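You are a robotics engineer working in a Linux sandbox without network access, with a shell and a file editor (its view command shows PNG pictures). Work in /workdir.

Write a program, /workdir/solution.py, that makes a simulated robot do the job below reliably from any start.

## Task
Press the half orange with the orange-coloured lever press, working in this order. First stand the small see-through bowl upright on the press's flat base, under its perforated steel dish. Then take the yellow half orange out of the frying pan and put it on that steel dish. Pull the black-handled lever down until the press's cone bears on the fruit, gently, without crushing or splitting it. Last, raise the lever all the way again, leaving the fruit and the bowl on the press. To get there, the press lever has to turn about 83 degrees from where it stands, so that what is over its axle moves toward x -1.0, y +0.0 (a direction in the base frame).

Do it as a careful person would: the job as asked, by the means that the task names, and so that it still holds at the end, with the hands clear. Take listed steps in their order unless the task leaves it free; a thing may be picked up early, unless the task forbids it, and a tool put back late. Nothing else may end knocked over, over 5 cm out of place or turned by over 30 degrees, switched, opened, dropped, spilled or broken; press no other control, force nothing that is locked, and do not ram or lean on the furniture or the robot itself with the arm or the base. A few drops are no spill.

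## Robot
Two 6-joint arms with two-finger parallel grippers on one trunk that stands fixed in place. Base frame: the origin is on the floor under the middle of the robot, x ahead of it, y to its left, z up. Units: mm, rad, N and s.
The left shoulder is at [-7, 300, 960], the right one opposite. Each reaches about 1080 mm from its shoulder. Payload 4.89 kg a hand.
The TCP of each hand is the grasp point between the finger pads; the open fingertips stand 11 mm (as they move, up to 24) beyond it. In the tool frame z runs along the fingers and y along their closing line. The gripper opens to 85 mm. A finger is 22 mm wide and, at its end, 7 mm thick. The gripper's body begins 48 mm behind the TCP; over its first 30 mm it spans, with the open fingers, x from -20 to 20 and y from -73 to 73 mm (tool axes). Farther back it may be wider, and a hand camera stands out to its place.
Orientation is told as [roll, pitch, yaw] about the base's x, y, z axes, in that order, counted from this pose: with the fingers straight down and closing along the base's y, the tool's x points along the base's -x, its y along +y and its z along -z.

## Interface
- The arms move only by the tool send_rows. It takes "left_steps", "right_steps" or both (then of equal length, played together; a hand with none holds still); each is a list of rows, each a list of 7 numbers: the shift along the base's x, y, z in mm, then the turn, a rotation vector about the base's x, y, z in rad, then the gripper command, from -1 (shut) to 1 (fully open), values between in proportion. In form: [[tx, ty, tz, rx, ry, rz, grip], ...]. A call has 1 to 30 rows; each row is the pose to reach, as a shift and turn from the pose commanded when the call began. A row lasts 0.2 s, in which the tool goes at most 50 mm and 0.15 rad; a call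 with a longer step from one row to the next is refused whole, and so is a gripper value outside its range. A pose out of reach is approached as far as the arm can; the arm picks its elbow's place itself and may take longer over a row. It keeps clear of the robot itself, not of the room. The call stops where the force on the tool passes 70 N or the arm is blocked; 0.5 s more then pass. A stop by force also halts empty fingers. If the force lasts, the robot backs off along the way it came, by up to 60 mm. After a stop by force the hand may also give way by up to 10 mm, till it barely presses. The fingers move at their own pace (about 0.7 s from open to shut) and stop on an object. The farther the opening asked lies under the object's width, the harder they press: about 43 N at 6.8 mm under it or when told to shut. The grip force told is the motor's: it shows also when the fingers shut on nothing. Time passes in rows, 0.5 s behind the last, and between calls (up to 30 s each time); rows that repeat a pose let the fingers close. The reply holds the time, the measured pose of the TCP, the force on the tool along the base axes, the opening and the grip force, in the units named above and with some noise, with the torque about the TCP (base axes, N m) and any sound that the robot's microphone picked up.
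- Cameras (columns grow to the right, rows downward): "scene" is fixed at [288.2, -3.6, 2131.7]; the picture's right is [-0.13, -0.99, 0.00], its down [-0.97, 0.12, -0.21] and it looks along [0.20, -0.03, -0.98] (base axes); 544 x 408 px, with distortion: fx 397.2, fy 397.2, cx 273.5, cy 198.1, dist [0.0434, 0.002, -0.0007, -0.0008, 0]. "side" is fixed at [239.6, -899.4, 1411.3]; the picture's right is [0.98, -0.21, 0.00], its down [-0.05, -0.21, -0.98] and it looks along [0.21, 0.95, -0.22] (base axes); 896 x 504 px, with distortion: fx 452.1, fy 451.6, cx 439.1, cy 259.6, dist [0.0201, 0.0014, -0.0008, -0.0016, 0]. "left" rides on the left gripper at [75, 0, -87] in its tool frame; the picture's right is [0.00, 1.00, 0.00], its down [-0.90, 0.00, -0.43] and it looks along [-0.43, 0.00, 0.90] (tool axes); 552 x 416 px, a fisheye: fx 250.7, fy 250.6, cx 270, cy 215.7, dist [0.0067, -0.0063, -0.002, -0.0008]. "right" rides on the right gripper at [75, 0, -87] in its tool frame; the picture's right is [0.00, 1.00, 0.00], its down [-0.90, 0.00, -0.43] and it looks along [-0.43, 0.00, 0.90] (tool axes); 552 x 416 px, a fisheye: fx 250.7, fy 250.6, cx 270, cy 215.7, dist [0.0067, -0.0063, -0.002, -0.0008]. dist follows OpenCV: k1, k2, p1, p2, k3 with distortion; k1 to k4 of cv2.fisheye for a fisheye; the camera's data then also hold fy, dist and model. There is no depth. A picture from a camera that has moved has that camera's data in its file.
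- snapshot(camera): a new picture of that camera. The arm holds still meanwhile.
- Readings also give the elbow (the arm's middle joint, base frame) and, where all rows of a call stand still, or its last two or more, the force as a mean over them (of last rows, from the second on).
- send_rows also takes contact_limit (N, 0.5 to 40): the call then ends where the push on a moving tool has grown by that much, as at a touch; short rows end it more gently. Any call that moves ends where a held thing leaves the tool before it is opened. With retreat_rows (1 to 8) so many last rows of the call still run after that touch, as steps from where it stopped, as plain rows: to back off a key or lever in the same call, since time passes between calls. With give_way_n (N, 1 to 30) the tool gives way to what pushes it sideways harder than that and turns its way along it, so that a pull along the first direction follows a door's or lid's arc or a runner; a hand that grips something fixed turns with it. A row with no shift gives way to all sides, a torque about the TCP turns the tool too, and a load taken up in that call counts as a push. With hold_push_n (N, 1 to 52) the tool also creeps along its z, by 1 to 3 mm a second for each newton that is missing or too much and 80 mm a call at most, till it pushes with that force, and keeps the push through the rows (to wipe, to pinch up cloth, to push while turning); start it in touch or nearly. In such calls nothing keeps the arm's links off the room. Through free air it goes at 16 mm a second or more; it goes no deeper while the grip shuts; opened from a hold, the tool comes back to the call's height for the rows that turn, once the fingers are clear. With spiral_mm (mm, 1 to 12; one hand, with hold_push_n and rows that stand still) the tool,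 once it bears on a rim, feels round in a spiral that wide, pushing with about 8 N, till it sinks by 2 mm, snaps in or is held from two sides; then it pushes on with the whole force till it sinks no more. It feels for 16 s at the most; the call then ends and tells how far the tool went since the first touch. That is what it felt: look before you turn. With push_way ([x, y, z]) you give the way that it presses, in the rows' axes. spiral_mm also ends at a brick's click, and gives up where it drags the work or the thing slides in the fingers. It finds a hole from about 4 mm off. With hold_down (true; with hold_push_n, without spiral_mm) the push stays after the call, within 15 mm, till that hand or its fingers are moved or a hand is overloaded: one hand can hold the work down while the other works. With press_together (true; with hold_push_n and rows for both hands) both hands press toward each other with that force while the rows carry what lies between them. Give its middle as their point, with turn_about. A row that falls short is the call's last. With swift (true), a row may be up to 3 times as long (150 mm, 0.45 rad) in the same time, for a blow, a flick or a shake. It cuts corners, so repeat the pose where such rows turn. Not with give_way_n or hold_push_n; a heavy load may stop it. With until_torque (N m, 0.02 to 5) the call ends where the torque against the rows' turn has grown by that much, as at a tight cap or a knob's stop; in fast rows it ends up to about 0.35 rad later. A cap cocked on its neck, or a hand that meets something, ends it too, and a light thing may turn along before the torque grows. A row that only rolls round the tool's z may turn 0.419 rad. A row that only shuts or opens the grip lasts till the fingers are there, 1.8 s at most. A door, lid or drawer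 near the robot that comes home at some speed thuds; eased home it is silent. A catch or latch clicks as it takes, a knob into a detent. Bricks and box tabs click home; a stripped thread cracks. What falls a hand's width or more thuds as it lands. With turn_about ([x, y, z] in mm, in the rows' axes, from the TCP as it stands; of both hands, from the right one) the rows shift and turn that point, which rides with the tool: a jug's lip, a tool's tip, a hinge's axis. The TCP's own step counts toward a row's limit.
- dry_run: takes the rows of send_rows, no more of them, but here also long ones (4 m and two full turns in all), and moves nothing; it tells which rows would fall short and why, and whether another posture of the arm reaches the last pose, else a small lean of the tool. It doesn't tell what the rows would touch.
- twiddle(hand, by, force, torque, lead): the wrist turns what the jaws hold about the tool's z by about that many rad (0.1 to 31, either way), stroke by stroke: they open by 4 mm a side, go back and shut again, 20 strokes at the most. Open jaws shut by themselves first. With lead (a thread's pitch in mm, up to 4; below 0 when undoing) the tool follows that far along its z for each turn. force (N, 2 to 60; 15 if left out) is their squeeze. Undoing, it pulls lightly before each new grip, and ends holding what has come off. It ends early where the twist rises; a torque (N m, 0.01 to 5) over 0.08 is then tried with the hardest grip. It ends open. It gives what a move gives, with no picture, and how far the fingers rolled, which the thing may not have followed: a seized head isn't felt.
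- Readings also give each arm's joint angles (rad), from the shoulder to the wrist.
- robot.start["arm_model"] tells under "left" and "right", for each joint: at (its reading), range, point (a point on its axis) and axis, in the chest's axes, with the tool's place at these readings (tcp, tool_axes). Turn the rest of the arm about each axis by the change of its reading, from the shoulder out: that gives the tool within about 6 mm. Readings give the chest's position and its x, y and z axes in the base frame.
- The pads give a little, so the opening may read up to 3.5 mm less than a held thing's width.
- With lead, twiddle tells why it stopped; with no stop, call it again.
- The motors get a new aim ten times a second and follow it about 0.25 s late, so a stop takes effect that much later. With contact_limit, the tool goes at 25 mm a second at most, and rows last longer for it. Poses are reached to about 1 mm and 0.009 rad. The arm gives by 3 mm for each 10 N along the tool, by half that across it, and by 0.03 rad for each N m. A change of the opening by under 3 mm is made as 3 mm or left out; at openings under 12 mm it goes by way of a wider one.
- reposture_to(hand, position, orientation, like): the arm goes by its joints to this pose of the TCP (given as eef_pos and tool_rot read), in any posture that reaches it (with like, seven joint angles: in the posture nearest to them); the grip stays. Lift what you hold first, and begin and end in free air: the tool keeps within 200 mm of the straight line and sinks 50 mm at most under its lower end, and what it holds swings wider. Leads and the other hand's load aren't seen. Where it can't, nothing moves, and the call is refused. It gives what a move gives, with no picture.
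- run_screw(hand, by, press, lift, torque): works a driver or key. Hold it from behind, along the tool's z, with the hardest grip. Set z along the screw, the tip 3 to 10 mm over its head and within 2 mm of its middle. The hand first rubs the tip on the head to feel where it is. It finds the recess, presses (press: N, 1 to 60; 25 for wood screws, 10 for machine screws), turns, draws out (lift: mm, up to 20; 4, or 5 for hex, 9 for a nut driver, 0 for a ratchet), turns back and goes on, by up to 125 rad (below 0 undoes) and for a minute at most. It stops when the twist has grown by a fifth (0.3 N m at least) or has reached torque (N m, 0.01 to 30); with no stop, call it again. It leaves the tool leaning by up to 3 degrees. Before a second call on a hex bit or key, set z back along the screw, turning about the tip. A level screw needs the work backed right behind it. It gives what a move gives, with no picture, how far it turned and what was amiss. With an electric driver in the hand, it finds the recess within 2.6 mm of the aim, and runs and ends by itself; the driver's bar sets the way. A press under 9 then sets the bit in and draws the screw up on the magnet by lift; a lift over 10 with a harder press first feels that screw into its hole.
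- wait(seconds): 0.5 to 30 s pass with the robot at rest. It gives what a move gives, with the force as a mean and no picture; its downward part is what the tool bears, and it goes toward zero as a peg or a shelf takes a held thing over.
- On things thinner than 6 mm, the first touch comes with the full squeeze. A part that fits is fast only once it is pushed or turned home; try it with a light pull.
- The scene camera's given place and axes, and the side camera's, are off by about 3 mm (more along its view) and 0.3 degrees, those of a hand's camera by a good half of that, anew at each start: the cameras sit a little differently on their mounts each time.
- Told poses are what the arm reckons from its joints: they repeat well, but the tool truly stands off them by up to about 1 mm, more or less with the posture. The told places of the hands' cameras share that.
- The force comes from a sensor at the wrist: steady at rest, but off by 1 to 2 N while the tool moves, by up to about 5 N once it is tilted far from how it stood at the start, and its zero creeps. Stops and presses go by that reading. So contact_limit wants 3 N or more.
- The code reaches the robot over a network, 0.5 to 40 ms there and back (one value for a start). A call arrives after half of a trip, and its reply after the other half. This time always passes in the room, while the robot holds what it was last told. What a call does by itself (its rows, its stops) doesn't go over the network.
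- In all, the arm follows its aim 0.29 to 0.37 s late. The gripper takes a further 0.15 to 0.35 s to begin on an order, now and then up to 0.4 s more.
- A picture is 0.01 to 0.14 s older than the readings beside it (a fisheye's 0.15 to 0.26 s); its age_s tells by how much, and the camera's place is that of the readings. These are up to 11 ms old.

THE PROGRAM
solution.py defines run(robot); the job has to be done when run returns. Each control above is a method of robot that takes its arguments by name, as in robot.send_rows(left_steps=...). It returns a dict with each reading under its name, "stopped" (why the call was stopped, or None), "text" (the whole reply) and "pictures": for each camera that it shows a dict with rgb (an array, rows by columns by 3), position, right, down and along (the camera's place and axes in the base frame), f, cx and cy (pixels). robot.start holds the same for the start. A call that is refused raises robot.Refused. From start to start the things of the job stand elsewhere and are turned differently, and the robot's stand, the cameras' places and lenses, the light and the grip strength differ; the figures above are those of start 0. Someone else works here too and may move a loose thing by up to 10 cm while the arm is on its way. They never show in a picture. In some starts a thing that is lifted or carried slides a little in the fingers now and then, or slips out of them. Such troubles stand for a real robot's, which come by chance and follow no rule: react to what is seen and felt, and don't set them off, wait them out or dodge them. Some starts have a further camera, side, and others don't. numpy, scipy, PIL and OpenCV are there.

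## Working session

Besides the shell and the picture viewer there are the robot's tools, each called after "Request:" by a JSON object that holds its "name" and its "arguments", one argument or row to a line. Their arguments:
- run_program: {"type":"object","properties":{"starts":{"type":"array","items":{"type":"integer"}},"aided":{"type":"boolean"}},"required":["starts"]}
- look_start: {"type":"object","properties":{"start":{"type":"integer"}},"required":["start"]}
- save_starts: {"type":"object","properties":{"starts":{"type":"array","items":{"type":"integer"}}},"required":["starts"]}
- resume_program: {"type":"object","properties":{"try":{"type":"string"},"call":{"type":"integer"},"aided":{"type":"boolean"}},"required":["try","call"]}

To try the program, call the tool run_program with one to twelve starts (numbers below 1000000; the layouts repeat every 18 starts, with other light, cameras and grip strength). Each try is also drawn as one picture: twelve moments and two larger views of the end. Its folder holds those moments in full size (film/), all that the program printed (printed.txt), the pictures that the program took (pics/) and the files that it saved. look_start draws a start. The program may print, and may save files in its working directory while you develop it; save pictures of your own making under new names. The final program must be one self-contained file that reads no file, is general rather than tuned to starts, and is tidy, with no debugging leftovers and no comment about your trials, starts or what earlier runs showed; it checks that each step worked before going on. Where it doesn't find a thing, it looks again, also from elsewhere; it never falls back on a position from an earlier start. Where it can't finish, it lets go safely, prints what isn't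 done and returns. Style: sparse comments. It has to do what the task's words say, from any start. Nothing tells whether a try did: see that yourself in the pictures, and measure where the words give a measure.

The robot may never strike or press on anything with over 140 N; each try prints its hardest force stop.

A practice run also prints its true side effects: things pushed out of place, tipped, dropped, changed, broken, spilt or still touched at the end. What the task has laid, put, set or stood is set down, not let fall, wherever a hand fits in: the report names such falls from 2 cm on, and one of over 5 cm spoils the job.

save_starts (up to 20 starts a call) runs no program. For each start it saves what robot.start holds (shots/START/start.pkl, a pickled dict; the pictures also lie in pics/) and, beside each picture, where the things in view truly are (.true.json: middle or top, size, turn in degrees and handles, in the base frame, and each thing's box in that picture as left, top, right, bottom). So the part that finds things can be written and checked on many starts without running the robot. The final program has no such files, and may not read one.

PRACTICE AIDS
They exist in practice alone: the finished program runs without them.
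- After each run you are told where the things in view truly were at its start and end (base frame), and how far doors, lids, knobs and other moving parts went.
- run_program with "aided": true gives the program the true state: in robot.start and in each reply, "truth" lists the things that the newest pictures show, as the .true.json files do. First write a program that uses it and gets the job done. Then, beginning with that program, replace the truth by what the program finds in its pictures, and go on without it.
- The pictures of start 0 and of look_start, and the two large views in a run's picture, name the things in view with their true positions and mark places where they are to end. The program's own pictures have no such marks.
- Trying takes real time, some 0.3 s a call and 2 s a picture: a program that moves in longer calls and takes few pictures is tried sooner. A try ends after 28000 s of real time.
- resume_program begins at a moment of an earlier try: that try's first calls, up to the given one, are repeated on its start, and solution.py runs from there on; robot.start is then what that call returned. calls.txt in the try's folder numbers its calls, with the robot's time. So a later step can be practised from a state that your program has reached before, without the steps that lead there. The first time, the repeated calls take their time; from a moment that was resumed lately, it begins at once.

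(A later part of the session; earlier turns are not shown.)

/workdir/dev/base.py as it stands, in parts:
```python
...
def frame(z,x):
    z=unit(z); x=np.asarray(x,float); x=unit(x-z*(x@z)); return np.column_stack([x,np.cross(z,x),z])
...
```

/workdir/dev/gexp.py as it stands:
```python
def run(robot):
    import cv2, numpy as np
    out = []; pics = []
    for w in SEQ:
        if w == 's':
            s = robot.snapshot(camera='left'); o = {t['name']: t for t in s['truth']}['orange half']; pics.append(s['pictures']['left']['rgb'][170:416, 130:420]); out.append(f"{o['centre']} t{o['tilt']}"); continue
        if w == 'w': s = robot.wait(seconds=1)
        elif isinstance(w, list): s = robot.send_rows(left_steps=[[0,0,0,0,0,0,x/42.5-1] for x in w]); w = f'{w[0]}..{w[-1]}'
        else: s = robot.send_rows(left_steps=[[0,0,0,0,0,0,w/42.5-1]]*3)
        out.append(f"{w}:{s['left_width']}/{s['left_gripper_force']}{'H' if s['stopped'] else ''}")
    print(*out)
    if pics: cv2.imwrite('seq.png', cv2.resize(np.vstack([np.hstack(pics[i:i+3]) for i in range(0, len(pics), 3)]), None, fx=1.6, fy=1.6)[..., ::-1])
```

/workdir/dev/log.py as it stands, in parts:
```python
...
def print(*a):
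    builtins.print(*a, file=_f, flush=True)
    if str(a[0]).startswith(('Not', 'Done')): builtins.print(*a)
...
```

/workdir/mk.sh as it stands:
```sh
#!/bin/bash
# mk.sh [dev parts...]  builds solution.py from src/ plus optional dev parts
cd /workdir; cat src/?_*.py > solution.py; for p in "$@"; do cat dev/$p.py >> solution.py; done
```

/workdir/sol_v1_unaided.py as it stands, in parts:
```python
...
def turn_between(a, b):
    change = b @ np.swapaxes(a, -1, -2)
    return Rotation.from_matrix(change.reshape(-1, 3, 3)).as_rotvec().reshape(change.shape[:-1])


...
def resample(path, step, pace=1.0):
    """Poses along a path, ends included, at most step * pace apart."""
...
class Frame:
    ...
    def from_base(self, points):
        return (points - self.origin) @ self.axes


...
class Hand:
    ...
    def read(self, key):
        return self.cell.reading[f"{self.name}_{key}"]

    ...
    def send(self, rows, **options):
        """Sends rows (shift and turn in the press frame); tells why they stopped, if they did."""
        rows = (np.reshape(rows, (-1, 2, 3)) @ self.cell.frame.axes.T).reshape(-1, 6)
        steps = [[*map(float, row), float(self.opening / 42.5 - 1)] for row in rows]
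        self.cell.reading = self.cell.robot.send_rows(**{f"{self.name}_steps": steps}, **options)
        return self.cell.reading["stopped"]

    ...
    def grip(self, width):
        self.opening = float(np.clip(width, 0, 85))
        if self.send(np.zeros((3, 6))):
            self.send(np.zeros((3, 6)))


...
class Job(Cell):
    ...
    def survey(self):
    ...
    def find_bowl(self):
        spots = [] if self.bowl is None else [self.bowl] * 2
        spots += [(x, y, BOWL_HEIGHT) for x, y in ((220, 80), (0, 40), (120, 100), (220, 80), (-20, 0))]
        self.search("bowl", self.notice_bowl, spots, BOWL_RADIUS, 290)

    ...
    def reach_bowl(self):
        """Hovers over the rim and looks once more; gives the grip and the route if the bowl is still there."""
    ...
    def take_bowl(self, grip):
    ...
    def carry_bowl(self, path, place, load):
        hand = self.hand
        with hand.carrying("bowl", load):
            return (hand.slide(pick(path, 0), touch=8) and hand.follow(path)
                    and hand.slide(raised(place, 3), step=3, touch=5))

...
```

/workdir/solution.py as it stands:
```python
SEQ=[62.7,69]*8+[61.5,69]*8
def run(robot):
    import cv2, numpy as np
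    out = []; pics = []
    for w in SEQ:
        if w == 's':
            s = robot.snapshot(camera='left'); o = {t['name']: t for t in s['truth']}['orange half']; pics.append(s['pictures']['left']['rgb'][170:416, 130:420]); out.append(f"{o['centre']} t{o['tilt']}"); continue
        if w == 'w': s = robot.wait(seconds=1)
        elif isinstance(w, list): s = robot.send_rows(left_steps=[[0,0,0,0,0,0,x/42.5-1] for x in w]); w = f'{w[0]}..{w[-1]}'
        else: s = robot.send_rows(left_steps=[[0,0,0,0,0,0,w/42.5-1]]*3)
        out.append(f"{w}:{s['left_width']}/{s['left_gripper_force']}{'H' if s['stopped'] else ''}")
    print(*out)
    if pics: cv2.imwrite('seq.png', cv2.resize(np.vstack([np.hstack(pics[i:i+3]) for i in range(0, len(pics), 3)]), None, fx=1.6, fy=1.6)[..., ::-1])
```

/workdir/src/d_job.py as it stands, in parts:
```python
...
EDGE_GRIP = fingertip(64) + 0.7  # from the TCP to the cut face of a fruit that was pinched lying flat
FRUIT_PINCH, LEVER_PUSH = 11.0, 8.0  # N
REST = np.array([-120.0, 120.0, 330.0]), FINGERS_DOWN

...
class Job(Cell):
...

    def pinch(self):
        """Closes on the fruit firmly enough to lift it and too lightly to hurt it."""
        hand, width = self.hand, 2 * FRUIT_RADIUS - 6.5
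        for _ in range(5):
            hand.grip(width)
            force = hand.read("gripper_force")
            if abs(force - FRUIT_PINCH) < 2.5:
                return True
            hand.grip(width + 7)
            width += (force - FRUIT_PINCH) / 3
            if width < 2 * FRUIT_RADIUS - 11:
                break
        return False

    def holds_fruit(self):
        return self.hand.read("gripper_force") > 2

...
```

```bash
cd /workdir; (echo "SEQ=[61.5,69]*16"; cat dev/gexp.py) > solution.py
```

```text
(no output)
```

Request:
{"name": "resume_program", "arguments": {
  "try": "026_start107",
  "call": 45
}}

```text
start 107: the program ran to its end; ended at 167 s after 32 calls; force stops 0; side effects: none; picture: runs/044_start107/film.png
truly, at the start (base frame, mm): clear bowl middle [905.0, -72.0, 883.0], turned 0.0 degrees; press foot top [635.0, -160.0, 874.0], turned -90.0 degrees; orange half middle [750.0, 115.0, 1005.0], turned 0.0 degrees; press dish top [640.0, -160.0, 1032.0], turned -90.0 degrees; press lever middle [727.0, -160.0, 1221.0], turned to 95.0 degrees (shut 0.0, open 95.0)
truly, at the end (base frame, mm): clear bowl middle [626.0, -158.0, 897.0], turned -32.0 degrees; press foot top [635.0, -160.0, 874.0], turned -90.0 degrees; orange half middle [808.0, 116.0, 1005.0], turned 4.0 degrees; press dish top [640.0, -160.0, 1032.0], turned -90.0 degrees; press lever middle [727.0, -160.0, 1221.0], turned to 95.0 degrees (shut 0.0, open 95.0); frying pan middle [698.0, 162.0, 1016.0], turned 142.0 degrees; citrus press middle [655.0, -160.0, 976.0], turned -90.0 degrees; right stove knob middle [575.0, 155.0, 911.0], turned to 0.0 degrees (shut 0.0, open 160.0); salt bowl lid middle [922.0, -195.0, 939.0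], turned 0.0 degrees; salt bowl middle [922.0, -195.0, 891.0], turned 0.0 degrees; black pot middle [755.0, 542.0, 1044.0], turned 55.0 degrees; glass pot lid middle [755.0, 542.0, 1123.0], turned 0.0 degrees
truly, parts that move: press lever turns from 0 (shut) to 95 (open) degrees: 95 at the start, 95 to 95 on the way, 95 at the end; right stove knob turns from 0 (shut) to 160 (open) degrees: 0 at the start, 0 to 0 on the way, 0 at the end
61.5:64.3/14.7 69:69.1/0.1 61.5:64.8/12.2 69:69.6/0.0 61.5:64.3/13.7 69:69.1/0.0 61.5:64.3/15.5 69:69.1/0.0 61.5:64.8/13.7 69:69.6/0.0 61.5:64.3/15.5 69:69.1/0.1 61.5:64.8/13.0 69:69.6/0.0 61.5:64.8/13.3 69:69.6/0.0 61.5:64.3/15.6 69:69.1/0.0 61.5:64.3/15.4 69:69.1/0.0 61.5:61.2/0.1 69:69.1/0.0 61.5:61.2/0.1 69:69.1/0.0 61.5:61.2/0.2 69:69.1/0.0 61.5:61.2/0.0 69:69.1/0.0 61.5:61.2/0.1 69:69.1/0.1 61.5:61.2/0.0 69:69.1/0.1
```

Request:
{"name": "resume_program", "arguments": {
  "try": "024_start35",
  "call": 49
}}

```text
start 35: the program ran to its end; ended at 183 s after 32 calls; force stops 0; side effects: none; picture: runs/045_start35/film.png
truly, at the start (base frame, mm): clear bowl middle [905.0, -72.0, 883.0], turned 0.0 degrees; press foot top [635.0, -160.0, 874.0], turned -90.0 degrees; orange half middle [750.0, 115.0, 1005.0], turned 0.0 degrees; press dish top [640.0, -160.0, 1032.0], turned -90.0 degrees; press lever middle [727.0, -160.0, 1221.0], turned to 95.0 degrees (shut 0.0, open 95.0)
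truly, at the end (base frame, mm): clear bowl middle [628.0, -162.0, 897.0], turned -36.0 degrees; press foot top [635.0, -160.0, 874.0], turned -90.0 degrees; orange half middle [830.0, 112.0, 1022.0], turned 1.0 degrees; press dish top [640.0, -160.0, 1032.0], turned -90.0 degrees; press lever middle [727.0, -160.0, 1221.0], turned to 95.0 degrees (shut 0.0, open 95.0); frying pan middle [700.0, 160.0, 1016.0], turned 142.0 degrees; citrus press middle [655.0, -160.0, 976.0], turned -90.0 degrees; right stove knob middle [575.0, 155.0, 911.0], turned to 0.0 degrees (shut 0.0, open 160.0); salt bowl lid middle [922.0, -195.0, 939.0], turned 0.0 degrees; salt bowl middle [922.0, -195.0, 891.0], turned 0.0 degrees; black pot middle [755.0, 542.0, 1044.0], turned 55.0 degrees; glass pot lid middle [755.0, 542.0, 1123.0], turned 0.0 degrees
truly, parts that move: press lever turns from 0 (shut) to 95 (open) degrees: 95 at the start, 95 to 95 on the way, 95 at the end; right stove knob turns from 0 (shut) to 160 (open) degrees: 0 at the start, 0 to 0 on the way, 0 at the end
61.5:64.5/13.8 69:69.8/0.1 61.5:64.5/14.9 69:69.1/0.2 61.5:64.8/12.5 69:69.8/0.0 61.5:64.8/12.6 69:69.8/0.0 61.5:64.5/14.7 69:69.1/0.0 61.5:64.8/12.5 69:69.8/0.1 61.5:64.8/12.4 69:69.8/0.0 61.5:64.5/15.5 69:69.1/0.0 61.5:64.5/14.9 69:69.1/0.0 61.5:64.5/15.3 69:69.1/0.0 61.5:64.5/14.8 69:69.1/0.1 61.5:64.5/15.0 69:69.1/0.0 61.5:64.5/14.7 69:69.1/0.1 61.5:64.5/14.7 69:69.1/0.1 61.5:64.5/15.3 69:69.1/0.1 61.5:64.5/14.2 69:69.1/0.0
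```

```bash
cd /workdir; (echo "SEQ=[61.5,76]*12+[61.0,76]*6"; cat dev/gexp.py) > solution.py
```

```text
(no output)
```

Request:
{"name": "resume_program", "arguments": {
  "try": "026_start107",
  "call": 37
}}

```text
start 107: the program ran to its end; ended at 163 s after 36 calls; force stops 0; side effects: none; picture: runs/046_start107/film.png
truly, at the start (base frame, mm): clear bowl middle [905.0, -72.0, 883.0], turned 0.0 degrees; press foot top [635.0, -160.0, 874.0], turned -90.0 degrees; orange half middle [750.0, 115.0, 1005.0], turned 0.0 degrees; press dish top [640.0, -160.0, 1032.0], turned -90.0 degrees; press lever middle [727.0, -160.0, 1221.0], turned to 95.0 degrees (shut 0.0, open 95.0)
truly, at the end (base frame, mm): clear bowl middle [626.0, -158.0, 897.0], turned -32.0 degrees; press foot top [635.0, -160.0, 874.0], turned -90.0 degrees; orange half middle [749.0, 115.0, 1005.0], turned 0.0 degrees; press dish top [640.0, -160.0, 1032.0], turned -90.0 degrees; press lever middle [727.0, -160.0, 1221.0], turned to 95.0 degrees (shut 0.0, open 95.0); frying pan middle [692.0, 163.0, 1016.0], turned 141.0 degrees; right stove knob middle [575.0, 155.0, 911.0], turned to 0.0 degrees (shut 0.0, open 160.0); citrus press middle [655.0, -160.0, 976.0], turned -90.0 degrees; salt bowl lid middle [922.0, -195.0, 939.0], turned 0.0 degrees; salt bowl middle [922.0, -195.0, 891.0], turned 0.0 degrees; black pot middle [755.0, 542.0, 1044.0], turned 55.0 degrees; glass pot lid middle [755.0, 542.0, 1123.0], turned 0.0 degrees
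truly, parts that move: press lever turns from 0 (shut) to 95 (open) degrees: 95 at the start, 95 to 95 on the way, 95 at the end; right stove knob turns from 0 (shut) to 160 (open) degrees: 0 at the start, 0 to 0 on the way, 0 at the end
61.5:64.3/12.0 76:76.3/0.1 61.5:64.3/11.5 76:76.3/0.0 61.5:64.0/14.5 76:76.3/0.1 61.5:64.0/13.2 76:76.0/0.0 61.5:64.0/11.7 76:76.3/0.1 61.5:64.0/12.2 76:76.3/0.0 61.5:64.0/11.8 76:76.0/0.0 61.5:64.0/11.1 76:76.3/0.1 61.5:64.0/11.9 76:76.3/0.0 61.5:64.0/12.9 76:76.0/0.1 61.5:64.0/10.8 76:76.3/0.0 61.5:64.0/11.7 76:76.3/0.1 61.0:64.0/13.1 76:76.0/0.1 61.0:64.0/12.3 76:76.0/0.0 61.0:63.6/14.0 76:76.0/0.0 61.0:63.6/15.3 76:75.6/0.0 61.0:63.6/12.6 76:76.0/0.0 61.0:63.6/15.3 76:76.8/0.2
```

Request:
{"name": "resume_program", "arguments": {
  "try": "024_start35",
  "call": 37
}}

```text
start 35: the program ran to its end; ended at 168 s after 36 calls; force stops 0; side effects: none; picture: runs/047_start35/film.png
truly, at the start (base frame, mm): clear bowl middle [905.0, -72.0, 883.0], turned 0.0 degrees; press foot top [635.0, -160.0, 874.0], turned -90.0 degrees; orange half middle [750.0, 115.0, 1005.0], turned 0.0 degrees; press dish top [640.0, -160.0, 1032.0], turned -90.0 degrees; press lever middle [727.0, -160.0, 1221.0], turned to 95.0 degrees (shut 0.0, open 95.0)
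truly, at the end (base frame, mm): clear bowl middle [628.0, -162.0, 897.0], turned -36.0 degrees; press foot top [635.0, -160.0, 874.0], turned -90.0 degrees; orange half middle [748.0, 115.0, 1005.0], turned 0.0 degrees; press dish top [640.0, -160.0, 1032.0], turned -90.0 degrees; press lever middle [727.0, -160.0, 1221.0], turned to 95.0 degrees (shut 0.0, open 95.0); frying pan middle [693.0, 162.0, 1016.0], turned 141.0 degrees; right stove knob middle [575.0, 155.0, 911.0], turned to 0.0 degrees (shut 0.0, open 160.0); citrus press middle [655.0, -160.0, 976.0], turned -90.0 degrees; salt bowl lid middle [922.0, -195.0, 939.0], turned 0.0 degrees; salt bowl middle [922.0, -195.0, 891.0], turned 0.0 degrees; black pot middle [755.0, 542.0, 1044.0], turned 55.0 degrees; glass pot lid middle [755.0, 542.0, 1123.0], turned 0.0 degrees
truly, parts that move: press lever turns from 0 (shut) to 95 (open) degrees: 95 at the start, 95 to 95 on the way, 95 at the end; right stove knob turns from 0 (shut) to 160 (open) degrees: 0 at the start, 0 to 0 on the way, 0 at the end
61.5:63.9/14.9 76:76.3/0.0 61.5:63.9/14.6 76:76.3/0.0 61.5:63.9/14.3 76:76.3/0.0 61.5:63.9/12.9 76:76.3/0.0 61.5:63.9/12.4 76:76.3/0.0 61.5:63.9/14.8 76:76.3/0.0 61.5:63.9/14.8 76:76.3/0.1 61.5:63.9/14.2 76:76.3/0.0 61.5:63.9/15.0 76:76.3/0.0 61.5:63.9/14.3 76:76.3/0.1 61.5:63.9/14.1 76:76.3/0.0 61.5:63.9/14.5 76:76.3/0.0 61.0:63.9/15.9 76:76.0/0.0 61.0:63.9/13.8 76:76.0/0.0 61.0:63.5/13.5 76:76.0/0.0 61.0:63.5/15.1 76:76.0/0.1 61.0:63.5/14.9 76:76.9/0.0 61.0:63.5/15.3 76:75.6/0.1
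```

```bash
cd /workdir; python3 - <<'E'
s=open('src/d_job.py').read()
a=s.index('    def pinch(self):'); b=s.index('    def holds_fruit')
s=s[:a]+'''    def pinch(self):
        """Closes on the fruit firmly enough to lift it and too lightly to hurt it."""
        hand, width = self.hand, 2 * FRUIT_RADIUS - 6.5
        for _ in range(3):
            hand.grip(width)
            force = hand.read("gripper_force")
            if not 1 < force < FRUIT_PINCH:
                return force > 1
            unsqueezed = hand.read("width") + force / FRUIT_STIFFNESS
            hand.grip(width + 7)
            # Jaws that barely reach the fruit chatter on it, so they aim well under its width.
            width = min(max(unsqueezed - 5.8, 2 * FRUIT_RADIUS - 9.5), width - 1)
        return False

'''+s[b:]
s=s.replace('''FRUIT_PINCH, LEVER_PUSH = 11.0, 8.0  # N
''','''FRUIT_PINCH, LEVER_PUSH = 8.5, 8.0  # N
FRUIT_STIFFNESS = 5.0  # N per mm between the pads
''')
open('src/d_job.py','w').write(s)
E
./mk.sh log
```

```text
(no output)
```

Request:
{"name": "run_program", "arguments": {
  "starts": [107,35,29,37,42,43,44,45,46,47,48,49],
  "aided": true
}}

```text
start 107: the program ran to its end; ended at 254 s after 104 calls; force stops 0; side effects: none; picture: runs/048_start107/film.png
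truly, at the start (base frame, mm): clear bowl middle [905.0, -72.0, 883.0], turned 0.0 degrees; press foot top [635.0, -160.0, 874.0], turned -90.0 degrees; orange half middle [750.0, 115.0, 1005.0], turned 0.0 degrees; press dish top [640.0, -160.0, 1032.0], turned -90.0 degrees; press lever middle [727.0, -160.0, 1221.0], turned to 95.0 degrees (shut 0.0, open 95.0)
truly, at the end (base frame, mm): clear bowl middle [625.0, -157.0, 897.0], turned -33.0 degrees; press foot top [635.0, -160.0, 874.0], turned -90.0 degrees; orange half middle [638.0, -159.0, 1048.0], turned -38.0 degrees; press dish top [640.0, -160.0, 1032.0], turned -90.0 degrees; press lever middle [727.0, -160.0, 1221.0], turned to 95.0 degrees (shut 0.0, open 95.0); citrus press middle [655.0, -160.0, 976.0], turned -90.0 degrees; frying pan middle [695.0, 160.0, 1016.0], turned 141.0 degrees; right stove knob middle [575.0, 155.0, 911.0], turned to 0.0 degrees (shut 0.0, open 160.0); salt bowl lid middle [922.0, -195.0, 939.0], turned 0.0 degrees; salt bowl middle [922.0, -195.0, 891.0], turned 0.0 degrees
truly, parts that move: press lever turns from 0 (shut) to 95 (open) degrees: 95 at the start, 9.2 to 95 on the way, 95 at the end; right stove knob turns from 0 (shut) to 160 (open) degrees: 0 at the start, 0 to 0 on the way, 0 at the end

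start 35: the program ran to its end; ended at 223 s after 84 calls; force stops 0; side effects: none; picture: runs/048_start35/film.png
truly, at the start (base frame, mm): clear bowl middle [905.0, -72.0, 883.0], turned 0.0 degrees; press foot top [635.0, -160.0, 874.0], turned -90.0 degrees; orange half middle [750.0, 115.0, 1005.0], turned 0.0 degrees; press dish top [640.0, -160.0, 1032.0], turned -90.0 degrees; press lever middle [727.0, -160.0, 1221.0], turned to 95.0 degrees (shut 0.0, open 95.0)
truly, at the end (base frame, mm): clear bowl middle [629.0, -159.0, 897.0], turned -34.0 degrees; press foot top [635.0, -160.0, 874.0], turned -90.0 degrees; orange half middle [635.0, -161.0, 1048.0], turned 44.0 degrees; press dish top [640.0, -160.0, 1032.0], turned -90.0 degrees; press lever middle [727.0, -160.0, 1221.0], turned to 95.0 degrees (shut 0.0, open 95.0); citrus press middle [655.0, -160.0, 976.0], turned -90.0 degrees; frying pan middle [695.0, 162.0, 1016.0], turned 141.0 degrees; right stove knob middle [575.0, 155.0, 911.0], turned to 0.0 degrees (shut 0.0, open 160.0); salt bowl lid middle [922.0, -195.0, 939.0], turned 0.0 degrees; salt bowl middle [922.0, -195.0, 891.0], turned 0.0 degrees
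truly, parts that move: press lever turns from 0 (shut) to 95 (open) degrees: 95 at the start, 8.9 to 95 on the way, 95 at the end; right stove knob turns from 0 (shut) to 160 (open) degrees: 0 at the start, 0 to 0 on the way, 0 at the end

start 29: the program ran to its end; ended at 215 s after 82 calls; force stops 0; side effects: none; picture: runs/048_start29/film.png
truly, at the start (base frame, mm): clear bowl middle [729.0, -63.0, 883.0], turned -179.0 degrees; press foot top [485.0, -160.0, 874.0], turned -90.0 degrees; orange half middle [600.0, 115.0, 1005.0], turned 0.0 degrees; press dish top [490.0, -160.0, 1032.0], turned -90.0 degrees; press lever middle [577.0, -160.0, 1221.0], turned to 95.0 degrees (shut 0.0, open 95.0); frying pan middle [542.0, 162.0, 1016.0], turned 141.0 degrees; glass pot lid middle [605.0, 542.0, 1123.0], turned 0.0 degrees; ginger root middle [613.0, -289.0, 1574.0], turned 60.0 degrees; black pot middle [605.0, 542.0, 1044.0], turned 55.0 degrees; right stove knob middle [425.0, 155.0, 911.0], turned to 0.0 degrees (shut 0.0, open 160.0); steel plate middle [650.0, -300.0, 1570.0], turned 0.0 degrees; yellow-rimmed sieve middle [650.0, -334.0, 1610.0], turned -90.0 degrees; big red cooker switch middle [824.0, 445.0, 1416.0], turned to 0.0 degrees (shut 0.0, open 22.0); small red socket switch middle [824.0, 487.0, 1432.0], turned to 0.0 degrees (shut 0.0, open 22.0)
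truly, at the end (base frame, mm): clear bowl middle [478.0, -156.0, 897.0], turned 140.0 degrees; press foot top [485.0, -160.0, 874.0], turned -90.0 degrees; orange half middle [490.0, -158.0, 1048.0], turned -35.0 degrees; press dish top [490.0, -160.0, 1032.0], turned -90.0 degrees; press lever middle [577.0, -160.0, 1221.0], turned to 95.0 degrees (shut 0.0, open 95.0); citrus press middle [505.0, -160.0, 976.0], turned -90.0 degrees; frying pan middle [544.0, 160.0, 1016.0], turned 141.0 degrees; right stove knob middle [425.0, 155.0, 911.0], turned to 0.0 degrees (shut 0.0, open 160.0); salt bowl lid middle [772.0, -195.0, 939.0], turned 0.0 degrees; salt bowl middle [772.0, -195.0, 891.0], turned 0.0 degrees
truly, parts that move: press lever turns from 0 (shut) to 95 (open) degrees: 95 at the start, 9.6 to 95 on the way, 95 at the end; right stove knob turns from 0 (shut) to 160 (open) degrees: 0 at the start, 0 to 0 on the way, 0 at the end; big red cooker switch turns from 0 (shut) to 22 (open) degrees: 0 at the start, 0 to 0 on the way, 0 at the end; small red socket switch turns from 0 (shut) to 22 (open) degrees: 0 at the start, 0 to 0 on the way, 0 at the end

start 37: the program ran to its end; ended at 232 s after 92 calls; force stops 0; side effects: none; picture: runs/048_start37/film.png
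truly, at the start (base frame, mm): clear bowl middle [823.0, -5.0, 883.0], turned -175.0 degrees; press foot top [585.0, -110.0, 874.0], turned -90.0 degrees; orange half middle [700.0, 165.0, 1005.0], turned 0.0 degrees; press dish top [590.0, -110.0, 1032.0], turned -90.0 degrees; press lever middle [677.0, -110.0, 1221.0], turned to 95.0 degrees (shut 0.0, open 95.0); ginger root middle [713.0, -239.0, 1574.0], turned 60.0 degrees; steel plate middle [750.0, -250.0, 1570.0], turned 0.0 degrees; yellow-rimmed sieve middle [750.0, -284.0, 1610.0], turned -90.0 degrees
truly, at the end (base frame, mm): clear bowl middle [578.0, -108.0, 897.0], turned 143.0 degrees; press foot top [585.0, -110.0, 874.0], turned -90.0 degrees; orange half middle [588.0, -109.0, 1048.0], turned -39.0 degrees; press dish top [590.0, -110.0, 1032.0], turned -90.0 degrees; press lever middle [677.0, -110.0, 1221.0], turned to 95.0 degrees (shut 0.0, open 95.0); citrus press middle [605.0, -110.0, 976.0], turned -90.0 degrees; frying pan middle [644.0, 212.0, 1016.0], turned 141.0 degrees; right stove knob middle [525.0, 205.0, 911.0], turned to 0.0 degrees (shut 0.0, open 160.0); salt bowl lid middle [872.0, -145.0, 939.0], turned 0.0 degrees; salt bowl middle [872.0, -145.0, 891.0], turned 0.0 degrees
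truly, parts that move: press lever turns from 0 (shut) to 95 (open) degrees: 95 at the start, 9.1 to 95 on the way, 95 at the end; right stove knob turns from 0 (shut) to 160 (open) degrees: 0 at the start, 0 to 0 on the way, 0 at the end

start 42: the program ran to its end; ended at 290 s after 119 calls; force stops 0; side effects: none; picture: runs/048_start42/film.png
truly, at the start (base frame, mm): clear bowl middle [782.0, -1.0, 883.0], turned -175.0 degrees; press foot top [535.0, -110.0, 874.0], turned -90.0 degrees; orange half middle [650.0, 165.0, 1005.0], turned 0.0 degrees; press dish top [540.0, -110.0, 1032.0], turned -90.0 degrees; press lever middle [627.0, -110.0, 1221.0], turned to 95.0 degrees (shut 0.0, open 95.0); ginger root middle [663.0, -239.0, 1574.0], turned 60.0 degrees; steel plate middle [700.0, -250.0, 1570.0], turned 0.0 degrees; yellow-rimmed sieve middle [700.0, -284.0, 1610.0], turned -90.0 degrees
truly, at the end (base frame, mm): clear bowl middle [527.0, -111.0, 897.0], turned 145.0 degrees; press foot top [535.0, -110.0, 874.0], turned -90.0 degrees; orange half middle [538.0, -109.0, 1048.0], turned -44.0 degrees; press dish top [540.0, -110.0, 1032.0], turned -90.0 degrees; press lever middle [627.0, -110.0, 1221.0], turned to 95.0 degrees (shut 0.0, open 95.0); citrus press middle [555.0, -110.0, 976.0], turned -90.0 degrees; frying pan middle [601.0, 211.0, 1016.0], turned 142.0 degrees; right stove knob middle [475.0, 205.0, 911.0], turned to 0.0 degrees (shut 0.0, open 160.0); salt bowl lid middle [822.0, -145.0, 939.0], turned 0.0 degrees; salt bowl middle [822.0, -145.0, 891.0], turned 0.0 degrees
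truly, parts that move: press lever turns from 0 (shut) to 95 (open) degrees: 95 at the start, 9.2 to 95 on the way, 95 at the end; right stove knob turns from 0 (shut) to 160 (open) degrees: 0 at the start, 0 to 0 on the way, 0 at the end; big red cooker switch turns from 0 (shut) to 22 (open) degrees: 0 at the start, 0 to 0 on the way, 0 at the end

start 43: the program ran to its end; ended at 215 s after 87 calls; force stops 0; side effects: none; picture: runs/048_start43/film.png
truly, at the start (base frame, mm): clear bowl middle [771.0, -104.0, 883.0], turned 98.0 degrees; press foot top [535.0, -210.0, 874.0], turned -90.0 degrees; orange half middle [650.0, 65.0, 1005.0], turned 0.0 degrees; press dish top [540.0, -210.0, 1032.0], turned -90.0 degrees; press lever middle [627.0, -210.0, 1221.0], turned to 95.0 degrees (shut 0.0, open 95.0); ginger root middle [663.0, -339.0, 1574.0], turned 60.0 degrees; steel plate middle [700.0, -350.0, 1570.0], turned 0.0 degrees; yellow-rimmed sieve middle [700.0, -384.0, 1610.0], turned -90.0 degrees
truly, at the end (base frame, mm): clear bowl middle [528.0, -207.0, 897.0], turned 58.0 degrees; press foot top [535.0, -210.0, 874.0], turned -90.0 degrees; orange half middle [536.0, -209.0, 1048.0], turned -40.0 degrees; press dish top [540.0, -210.0, 1032.0], turned -90.0 degrees; press lever middle [627.0, -210.0, 1221.0], turned to 95.0 degrees (shut 0.0, open 95.0); citrus press middle [555.0, -210.0, 976.0], turned -90.0 degrees; frying pan middle [596.0, 113.0, 1016.0], turned 142.0 degrees; right stove knob middle [475.0, 105.0, 911.0], turned to 0.0 degrees (shut 0.0, open 160.0); salt bowl lid middle [822.0, -245.0, 939.0], turned 0.0 degrees; salt bowl middle [822.0, -245.0, 891.0], turned 0.0 degrees
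truly, parts that move: press lever turns from 0 (shut) to 95 (open) degrees: 95 at the start, 9 to 95 on the way, 95 at the end; right stove knob turns from 0 (shut) to 160 (open) degrees: 0 at the start, 0 to 0 on the way, 0 at the end

start 44: the program ran to its end; ended at 214 s after 84 calls; force stops 0; side effects: none; picture: runs/048_start44/film.png
truly, at the start (base frame, mm): clear bowl middle [719.0, -5.0, 883.0], turned -7.0 degrees; press foot top [485.0, -110.0, 874.0], turned -90.0 degrees; orange half middle [600.0, 165.0, 1005.0], turned 0.0 degrees; press dish top [490.0, -110.0, 1032.0], turned -90.0 degrees; press lever middle [577.0, -110.0, 1221.0], turned to 95.0 degrees (shut 0.0, open 95.0); steel plate middle [650.0, -250.0, 1570.0], turned 0.0 degrees; yellow-rimmed sieve middle [650.0, -284.0, 1610.0], turned -90.0 degrees
truly, at the end (base frame, mm): clear bowl middle [478.0, -110.0, 897.0], turned -48.0 degrees; press foot top [485.0, -110.0, 874.0], turned -90.0 degrees; orange half middle [487.0, -107.0, 1048.0], turned -40.0 degrees; press dish top [490.0, -110.0, 1032.0], turned -90.0 degrees; press lever middle [577.0, -110.0, 1221.0], turned to 95.0 degrees (shut 0.0, open 95.0); citrus press middle [505.0, -110.0, 976.0], turned -90.0 degrees; frying pan middle [545.0, 211.0, 1016.0], turned 141.0 degrees; right stove knob middle [425.0, 205.0, 911.0], turned to 0.0 degrees (shut 0.0, open 160.0); salt bowl lid middle [772.0, -145.0, 939.0], turned 0.0 degrees; salt bowl middle [772.0, -145.0, 891.0], turned 0.0 degrees
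truly, parts that move: press lever turns from 0 (shut) to 95 (open) degrees: 95 at the start, 9.2 to 95 on the way, 95 at the end; right stove knob turns from 0 (shut) to 160 (open) degrees: 0 at the start, 0 to 0 on the way, 0 at the end

start 45: the program ran to its end; ended at 220 s after 87 calls; force stops 0; side effects: none; picture: runs/048_start45/film.png
truly, at the start (base frame, mm): clear bowl middle [798.0, -55.0, 883.0], turned 83.0 degrees; press foot top [585.0, -160.0, 874.0], turned -90.0 degrees; orange half middle [700.0, 115.0, 1005.0], turned 0.0 degrees; press dish top [590.0, -160.0, 1032.0], turned -90.0 degrees; press lever middle [677.0, -160.0, 1221.0], turned to 95.0 degrees (shut 0.0, open 95.0); frying pan middle [642.0, 162.0, 1016.0], turned 141.0 degrees; right stove knob middle [525.0, 155.0, 911.0], turned to 0.0 degrees (shut 0.0, open 160.0); glass pot lid middle [705.0, 542.0, 1123.0], turned 0.0 degrees; black pot middle [705.0, 542.0, 1044.0], turned 55.0 degrees; left stove knob middle [525.0, 590.0, 911.0], turned to 0.0 degrees (shut 0.0, open 160.0); steel plate middle [750.0, -300.0, 1570.0], turned 0.0 degrees
truly, at the end (base frame, mm): clear bowl middle [579.0, -157.0, 897.0], turned 44.0 degrees; press foot top [585.0, -160.0, 874.0], turned -90.0 degrees; orange half middle [586.0, -161.0, 1048.0], turned -39.0 degrees; press dish top [590.0, -160.0, 1032.0], turned -90.0 degrees; press lever middle [677.0, -160.0, 1221.0], turned to 95.0 degrees (shut 0.0, open 95.0); citrus press middle [605.0, -160.0, 976.0], turned -90.0 degrees; frying pan middle [648.0, 162.0, 1016.0], turned 142.0 degrees; right stove knob middle [525.0, 155.0, 911.0], turned to 0.0 degrees (shut 0.0, open 160.0); salt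 bowl lid middle [872.0, -195.0, 939.0], turned 0.0 degrees; salt bowl middle [872.0, -195.0, 891.0], turned 0.0 degrees
truly, parts that move: press lever turns from 0 (shut) to 95 (open) degrees: 95 at the start, 9 to 95 on the way, 95 at the end; right stove knob turns from 0 (shut) to 160 (open) degrees: 0 at the start, 0 to 0 on the way, 0 at the end; left stove knob turns from 0 (shut) to 160 (open) degrees: 0 at the start, 0 to 0 on the way, 0 at the end

start 46: the program ran to its end; ended at 215 s after 82 calls; force stops 0; side effects: none; picture: runs/048_start46/film.png
truly, at the start (base frame, mm): clear bowl middle [727.0, -53.0, 883.0], turned 163.0 degrees; press foot top [485.0, -160.0, 874.0], turned -90.0 degrees; orange half middle [600.0, 115.0, 1005.0], turned 0.0 degrees; press dish top [490.0, -160.0, 1032.0], turned -90.0 degrees; press lever middle [577.0, -160.0, 1221.0], turned to 95.0 degrees (shut 0.0, open 95.0); ginger root middle [613.0, -289.0, 1574.0], turned 60.0 degrees; steel plate middle [650.0, -300.0, 1570.0], turned 0.0 degrees; yellow-rimmed sieve middle [650.0, -334.0, 1610.0], turned -90.0 degrees
truly, at the end (base frame, mm): clear bowl middle [478.0, -158.0, 897.0], turned 113.0 degrees; press foot top [485.0, -160.0, 874.0], turned -90.0 degrees; orange half middle [487.0, -160.0, 1048.0], turned -40.0 degrees; press dish top [490.0, -160.0, 1032.0], turned -90.0 degrees; press lever middle [577.0, -160.0, 1221.0], turned to 95.0 degrees (shut 0.0, open 95.0); citrus press middle [505.0, -160.0, 976.0], turned -90.0 degrees; frying pan middle [545.0, 161.0, 1016.0], turned 141.0 degrees; right stove knob middle [425.0, 155.0, 911.0], turned to 0.0 degrees (shut 0.0, open 160.0); salt bowl lid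 middle [772.0, -195.0, 939.0], turned 0.0 degrees; salt bowl middle [772.0, -195.0, 891.0], turned 0.0 degrees
truly, parts that move: press lever turns from 0 (shut) to 95 (open) degrees: 95 at the start, 9.1 to 95 on the way, 95 at the end; right stove knob turns from 0 (shut) to 160 (open) degrees: 0 at the start, 0 to 0 on the way, 0 at the end

start 47: the program ran to its end; ended at 224 s after 87 calls; force stops 0; side effects: none; picture: runs/048_start47/film.png
truly, at the start (base frame, mm): clear bowl middle [729.0, -63.0, 883.0], turned -179.0 degrees; press foot top [485.0, -160.0, 874.0], turned -90.0 degrees; orange half middle [600.0, 115.0, 1005.0], turned 0.0 degrees; press dish top [490.0, -160.0, 1032.0], turned -90.0 degrees; press lever middle [577.0, -160.0, 1221.0], turned to 95.0 degrees (shut 0.0, open 95.0); ginger root middle [613.0, -289.0, 1574.0], turned 60.0 degrees; steel plate middle [650.0, -300.0, 1570.0], turned 0.0 degrees; yellow-rimmed sieve middle [650.0, -334.0, 1610.0], turned -90.0 degrees
truly, at the end (base frame, mm): clear bowl middle [480.0, -158.0, 897.0], turned 142.0 degrees; press foot top [485.0, -160.0, 874.0], turned -90.0 degrees; orange half middle [484.0, -159.0, 1048.0], turned -40.0 degrees; press dish top [490.0, -160.0, 1032.0], turned -90.0 degrees; press lever middle [577.0, -160.0, 1221.0], turned to 95.0 degrees (shut 0.0, open 95.0); citrus press middle [505.0, -160.0, 976.0], turned -90.0 degrees; frying pan middle [545.0, 160.0, 1016.0], turned 142.0 degrees; right stove knob middle [425.0, 155.0, 911.0], turned to 0.0 degrees (shut 0.0, open 160.0); salt bowl lid middle [772.0, -195.0, 939.0], turned 0.0 degrees; salt bowl middle [772.0, -195.0, 891.0], turned 0.0 degrees
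truly, parts that move: press lever turns from 0 (shut) to 95 (open) degrees: 95 at the start, 8.8 to 95 on the way, 95 at the end; right stove knob turns from 0 (shut) to 160 (open) degrees: 0 at the start, 0 to 0 on the way, 0 at the end

start 48: the program ran to its end; ended at 225 s after 88 calls; force stops 0; side effects: none; picture: runs/048_start48/film.png
truly, at the start (base frame, mm): clear bowl middle [805.0, -122.0, 883.0], turned 0.0 degrees; press foot top [535.0, -210.0, 874.0], turned -90.0 degrees; orange half middle [650.0, 65.0, 1005.0], turned 0.0 degrees; press dish top [540.0, -210.0, 1032.0], turned -90.0 degrees; press lever middle [627.0, -210.0, 1221.0], turned to 95.0 degrees (shut 0.0, open 95.0); glass pot lid middle [655.0, 492.0, 1123.0], turned 0.0 degrees; frying pan middle [592.0, 112.0, 1016.0], turned 141.0 degrees; black pot middle [655.0, 492.0, 1044.0], turned 55.0 degrees; right stove knob middle [475.0, 105.0, 911.0], turned to 0.0 degrees (shut 0.0, open 160.0); ginger root middle [663.0, -339.0, 1574.0], turned 60.0 degrees; left stove knob middle [475.0, 540.0, 911.0], turned to 0.0 degrees (shut 0.0, open 160.0); big red cooker switch middle [874.0, 395.0, 1416.0], turned to 0.0 degrees (shut 0.0, open 22.0); steel plate middle [700.0, -350.0, 1570.0], turned 0.0 degrees; yellow-rimmed sieve middle [700.0, -384.0, 1610.0], turned -90.0 degrees; small red socket switch middle [874.0, 437.0, 1432.0], turned to 0.0 degrees (shut 0.0, open 22.0)
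truly, at the end (base frame, mm): clear bowl middle [528.0, -209.0, 897.0], turned -33.0 degrees; press foot top [535.0, -210.0, 874.0], turned -90.0 degrees; orange half middle [538.0, -209.0, 1048.0], turned -40.0 degrees; press dish top [540.0, -210.0, 1032.0], turned -90.0 degrees; press lever middle [627.0, -210.0, 1221.0], turned to 95.0 degrees (shut 0.0, open 95.0); citrus press middle [555.0, -210.0, 976.0], turned -90.0 degrees; frying pan middle [594.0, 110.0, 1016.0], turned 141.0 degrees; right stove knob middle [475.0, 105.0, 911.0], turned to 0.0 degrees (shut 0.0, open 160.0); salt bowl lid middle [822.0, -245.0, 939.0], turned 0.0 degrees; salt bowl middle [822.0, -245.0, 891.0], turned 0.0 degrees
truly, parts that move: press lever turns from 0 (shut) to 95 (open) degrees: 95 at the start, 9.3 to 95 on the way, 95 at the end; right stove knob turns from 0 (shut) to 160 (open) degrees: 0 at the start, 0 to 0 on the way, 0 at the end; left stove knob turns from 0 (shut) to 160 (open) degrees: 0 at the start, 0 to 0 on the way, 0 at the end; big red cooker switch turns from 0 (shut) to 22 (open) degrees: 0 at the start, 0 to 0 on the way, 0 at the end; small red socket switch turns from 0 (shut) to 22 (open) degrees: 0 at the start, 0 to 0 on the way, 0 at the end

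start 49: the program ran to its end; ended at 223 s after 86 calls; force stops 0; side effects: none; picture: runs/048_start49/film.png
truly, at the start (base frame, mm): clear bowl middle [855.0, -72.0, 883.0], turned 0.0 degrees; press foot top [585.0, -160.0, 874.0], turned -90.0 degrees; orange half middle [700.0, 115.0, 1005.0], turned 0.0 degrees; press dish top [590.0, -160.0, 1032.0], turned -90.0 degrees; press lever middle [677.0, -160.0, 1221.0], turned to 95.0 degrees (shut 0.0, open 95.0); frying pan middle [642.0, 162.0, 1016.0], turned 141.0 degrees; right stove knob middle [525.0, 155.0, 911.0], turned to 0.0 degrees (shut 0.0, open 160.0); glass pot lid middle [705.0, 542.0, 1123.0], turned 0.0 degrees; black pot middle [705.0, 542.0, 1044.0], turned 55.0 degrees; ginger root middle [713.0, -289.0, 1574.0], turned 60.0 degrees; left stove knob middle [525.0, 590.0, 911.0], turned to 0.0 degrees (shut 0.0, open 160.0)
truly, at the end (base frame, mm): clear bowl middle [577.0, -161.0, 897.0], turned -33.0 degrees; press foot top [585.0, -160.0, 874.0], turned -90.0 degrees; orange half middle [586.0, -162.0, 1048.0], turned -40.0 degrees; press dish top [590.0, -160.0, 1032.0], turned -90.0 degrees; press lever middle [677.0, -160.0, 1221.0], turned to 95.0 degrees (shut 0.0, open 95.0); citrus press middle [605.0, -160.0, 976.0], turned -90.0 degrees; frying pan middle [646.0, 159.0, 1016.0], turned 141.0 degrees; right stove knob middle [525.0, 155.0, 911.0], turned to 0.0 degrees (shut 0.0, open 160.0); salt bowl lid middle [872.0, -195.0, 939.0], turned 0.0 degrees; salt bowl middle [872.0, -195.0, 891.0], turned 0.0 degrees
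truly, parts that move: press lever turns from 0 (shut) to 95 (open) degrees: 95 at the start, 9.1 to 95 on the way, 95 at the end; right stove knob turns from 0 (shut) to 160 (open) degrees: 0 at the start, 0 to 0 on the way, 0 at the end; left stove knob turns from 0 (shut) to 160 (open) degrees: 0 at the start, 0 to 0 on the way, 0 at the end
```

```bash
cd /workdir; python3 rep.py 048; for s in 42 107; do grep -E "pinch|deepen|lift_fruit|SNAP.*(take_fruit)" runs/048_start$s/log.txt | cut -c1-135; done
```

```text
== 048_start29 bowl looks 3 reach 1 | fruit looks 3 take 1 pinch 2 | lever 1 5 | [ 3.   0.  -0.7] 32 z 172.3
== 048_start35 bowl looks 3 reach 1 | fruit looks 3 take 1 pinch 2 | lever 1 7 | [-5.3  1.  -4.1] 4 z 172.2
== 048_start37 bowl looks 3 reach 1 | fruit looks 3 take 1 pinch 6 | lever 1 8 | [-5.4 -0.5 -5.7] 3 z 169.6
== 048_start42 bowl looks 3 reach 1 | fruit looks 5 take 3 pinch 9 | lever 1 7 | [-3.8 -2.  -5.7] 7 z 172.4
    50 l slide<carry_bowl<place_bowl 12 [-69.7  22.5  63.1] w 5.6 18.2 F [ 0.4 -0.3  0.4] ): the force on the tool changed by as muc
   SNAP 7 left find_fruit clear  MOVED orange [109.3, 276.3, 145.4]->[169.3, 275.4, 145.4] t0
    130 l deepen_grip<place_fruit 24 [170.5 275.  161.7] w 61.2 0.7 F [-1.3 -0.3 -1.9] ): the held thing left the tool; the comma
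   SNAP 9 left find_fruit clear  MOVED orange [169.3, 275.4, 145.4]->[175.3, 275.4, 147.4] t3
== 048_start43 bowl looks 3 reach 1 | fruit looks 3 take 1 pinch 2 | lever 1 8 | [-5.4 -0.3 -4.7] 1 z 174.1
== 048_start44 bowl looks 3 reach 1 | fruit looks 3 take 1 pinch 2 | lever 1 6 | [-4.7  0.5 -6.4] 2 z 170.7
== 048_start45 bowl looks 3 reach 1 | fruit looks 3 take 1 pinch 2 | lever 1 8 | [-3.8  0.7 -3.1] 7 z 174.
== 048_start46 bowl looks 3 reach 1 | fruit looks 3 take 1 pinch 2 | lever 1 6 | [-2.8  0.6 -5.5] 2 z 174.1
== 048_start47 bowl looks 3 reach 1 | fruit looks 3 take 1 pinch 2 | lever 1 8 | [-4.6 -0.5 -5.9] 2 z 169.4
== 048_start48 bowl looks 3 reach 1 | fruit looks 3 take 1 pinch 2 | lever 1 8 | [-6.4  0.4 -7.3] 2 z 170.
== 048_start49 bowl looks 3 reach 1 | fruit looks 3 take 1 pinch 2 | lever 1 7 | [-8.   0.4 -6.1] 4 z 167.2
== 048_start107 bowl looks 3 reach 1 | fruit looks 4 take 2 pinch 4 | lever 1 7 | [-5.4  0.2 -5.2] 3 z 175.4
   SNAP 7 left find_fruit clear  MOVED orange [112.1, 274.4, 148.4]->[163.1, 275.2, 148.4] t0
  SNAP 6 left take_fruit clear  [-13.3   0.2  37.4] t0 orange [109.3 276.3 145.4] t0 95.0
 84 l grip<pinch<take_fruit<place_fruit 3 [110.  276.7 147.1] w 65.3 8.6 F [ 0.7 -0.5  2.2] 
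 90 l deepen_grip<place_fruit 26 [164.9 276.2 164. ] w 63.6 4.7 F [-1.4 -0.5 -2.8] 
 92 l slide<deepen_grip<place_fruit 10 [181.8 276.2 165. ] w 63.6 4.4 F [-2.6 -0.5 -2.3] 
 93 l slide<deepen_grip<place_fruit 2 [181.6 276.2 164.7] w 63.6 3.7 F [-2.1 -0.5  0.2] 
 95 l grip<deepen_grip<place_fruit 3 [182.5 276.2 163.8] w 69.2 0.1 F [-1.6 -0.9 -1.5] 
 98 l slide<deepen_grip<place_fruit 10 [184.9 276.  155.7] w 69.2 0.0 F [-1.  -0.2 -1.8] 
 100 l grip<pinch<deepen_grip<place_fruit 3 [184.9 276.  155.8] w 61.2 0.1 F [-1.  -0.3 -1.7] 
  SNAP 8 left take_fruit clear  [-13.3   0.2  37.4] t0 orange [169.3 275.4 145.4] t0 95.0
 123 l grip<pinch<take_fruit<place_fruit 3 [169.6 276.3 146.8] w 65.3 7.1 F [ 0.6 -1.9  2.3] 
 124 l grip<pinch<take_fruit<place_fruit 3 [169.6 276.4 146.1] w 68.8 0.0 F [ 0.8 -1.2  1. ] 
 126 l grip<pinch<take_fruit<place_fruit 3 [169.8 276.2 147.2] w 64.7 9.2 F [ 0.7 -0.9  1.9] 
 130 l deepen_grip<place_fruit 24 [170.5 275.  161.7] w 61.2 0.7 F [-1.3 -0.3 -1.9] ): the held thing left the tool; the comma
  SNAP 10 left take_fruit clear  [-13.3   0.2  37.4] t0 orange [175.3 275.4 147.4] t3 95.0
 153 l grip<pinch<take_fruit<place_fruit 3 [175.8 275.6 146.8] w 65.7 9.4 F [ 0.5 -0.4  2.2] 
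 158 l deepen_grip<place_fruit 24 [173.6 277.4 164. ] w 65.3 8.9 F [-0.4 -0.8 -3.1] 
 161 l slide<deepen_grip<place_fruit 10 [191.2 277.7 164.9] w 65.3 8.6 F [-1.1 -0.9 -2.8] 
 162 l slide<deepen_grip<place_fruit 2 [191.2 277.8 163.5] w 65.3 8.9 F [-0.6 -0.7 -1.2] 
 164 l grip<deepen_grip<place_fruit 3 [191.2 277.8 163.5] w 69.5 0.2 F [-0.8 -0.7 -1.3] 
 167 l slide<deepen_grip<place_fruit 10 [193.3 276.7 155.6] w 69.5 0.1 F [-1.5 -0.1 -0.7] 
 168 l grip<pinch<deepen_grip<place_fruit 3 [193.4 276.6 156.1] w 65.7 7.4 F [-2.3 -0.2  0.3] 
 170 l grip<pinch<deepen_grip<place_fruit 3 [193.3 276.9 154.9] w 68.8 0.0 F [-1.3 -0.6 -0.5] 
 171 l grip<pinch<deepen_grip<place_fruit 3 [193.8 276.6 155.5] w 65.3 8.6 F [-1.9 -0.6 -1. ] 
 178 l lift_fruit<place_fruit 29 [141.4 276.8 174.1] w 65.3 8.3 F [ 0.3 -0.6 -1.2] 
 179 l lift_fruit<place_fruit 3 [137.7 276.8 175.4] w 65.3 8.5 F [ 1.4 -1.  -0.2] 
  SNAP 6 left take_fruit clear  [-13.9   2.9  40.4] t0 orange [112.1 274.4 148.4] t0 95.0
 82 l grip<pinch<take_fruit<place_fruit 3 [111.3 275.  150.3] w 64.3 12.8 F [0.4 0.1 2.2] 
 87 l deepen_grip<place_fruit 26 [162.6 275.8 166.5] w 64.0 11.6 F [ 2.2 -0.8  0.6] 
 90 l slide<deepen_grip<place_fruit 11 [180.9 275.  169.1] w 64.0 11.3 F [ 2.  -1.   0.9] 
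 91 l slide<deepen_grip<place_fruit 2 [180.7 275.  167.6] w 64.0 11.6 F [ 1.9 -0.7  0.6] 
 92 l slide<deepen_grip<place_fruit 2 [181.1 275.  166.2] w 64.0 11.7 F [ 2.4 -1.   2.4] 
 94 l grip<deepen_grip<place_fruit 3 [181.2 275.1 166.3] w 69.6 0.1 F [ 2.5 -0.8  1.8] 
 97 l slide<deepen_grip<place_fruit 10 [183.7 275.6 157.5] w 69.6 0.1 F [ 2.3 -1.1  1.8] 
 98 l grip<pinch<deepen_grip<place_fruit 3 [183.7 275.6 157.5] w 61.6 0.0 F [ 2.3 -1.1  1.8] 
  SNAP 8 left take_fruit clear  [-13.9   2.9  40.4] t0 orange [163.1 275.2 148.4] t0 95.0
 120 l grip<pinch<take_fruit<place_fruit 3 [162.3 276.4 150.1] w 64.3 12.1 F [0.3 0.2 2.2] 
 126 l deepen_grip<place_fruit 24 [165.6 275.5 166.6] w 64.0 10.9 F [ 2.4 -0.8  0.4] 
 129 l slide<deepen_grip<place_fruit 11 [184.4 275.6 168.1] w 64.0 12.0 F [ 2.5 -0.9  0.9] 
 130 l slide<deepen_grip<place_fruit 2 [184.6 275.8 166.5] w 64.0 11.5 F [ 2.2 -0.9  0.9] 
 131 l slide<deepen_grip<place_fruit 2 [184.5 275.6 165.9] w 64.0 11.1 F [ 2.4 -1.   2.6] 
 132 l grip<deepen_grip<place_fruit 3 [184.5 275.7 164.9] w 69.6 0.1 F [ 2.3 -0.9  1.8] 
 135 l slide<deepen_grip<place_fruit 10 [186.9 275.4 157.5] w 69.6 0.0 F [ 2.  -0.7  1.9] 
 137 l grip<pinch<deepen_grip<place_fruit 3 [187.  276.1 158.6] w 64.3 15.6 F [ 1.9 -1.   3.3] 
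 143 l lift_fruit<place_fruit 29 [134.3 276.2 176.7] w 64.3 14.1 F [ 0.4 -0.6 -1.4] 
 145 l lift_fruit<place_fruit 3 [131.2 275.9 177.1] w 64.3 14.6 F [ 0.4  0.3 -1.3] 
```

```bash
cd /workdir; ./mk.sh; cp solution.py sol_v2.py; cat > dev/e6.py <<'E'
def play(self, path, step, touch=None, pace=1.0):
    if not len(self.load): return _play(self, path, step, touch, pace)
    p, r = resample(path, step, pace)
    for first in range(0, len(p) - 1, 5):
        last = first + 6
        rows = np.hstack([p[first + 1:last] - p[first], turn_between(r[first], r[first + 1:last])])
        s = self.send(rows, **({"contact_limit": touch} if touch else {})); state(self)
        if s: return False
    return True
def state(h):
    o = _T(h.cell.reading).get('clear bowl'); p, r = h.pose
    if o: c = h.cell.frame.from_base(np.array(o['centre'])); builtins.print(f"{h.cell.reading['clock']:.0f}", p.round(), 'tool', ((c - p) @ r).round(), 't', o['tilt'], 'lean', round(np.degrees(np.arcsin(r[2, 1]))), h.read('width'), h.read('gripper_force'))
_play, Hand.play = Hand.play, play
def run(robot):
    j = Job(robot); j.survey(); j.find_bowl(); j.hand.grip(38); reached = j.reach_bowl(); j.take_bowl(reached[0]); state(j.hand)
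    j.carry_bowl(*reached[1])
E
./mk.sh log e6
```

```text
(no output)
```

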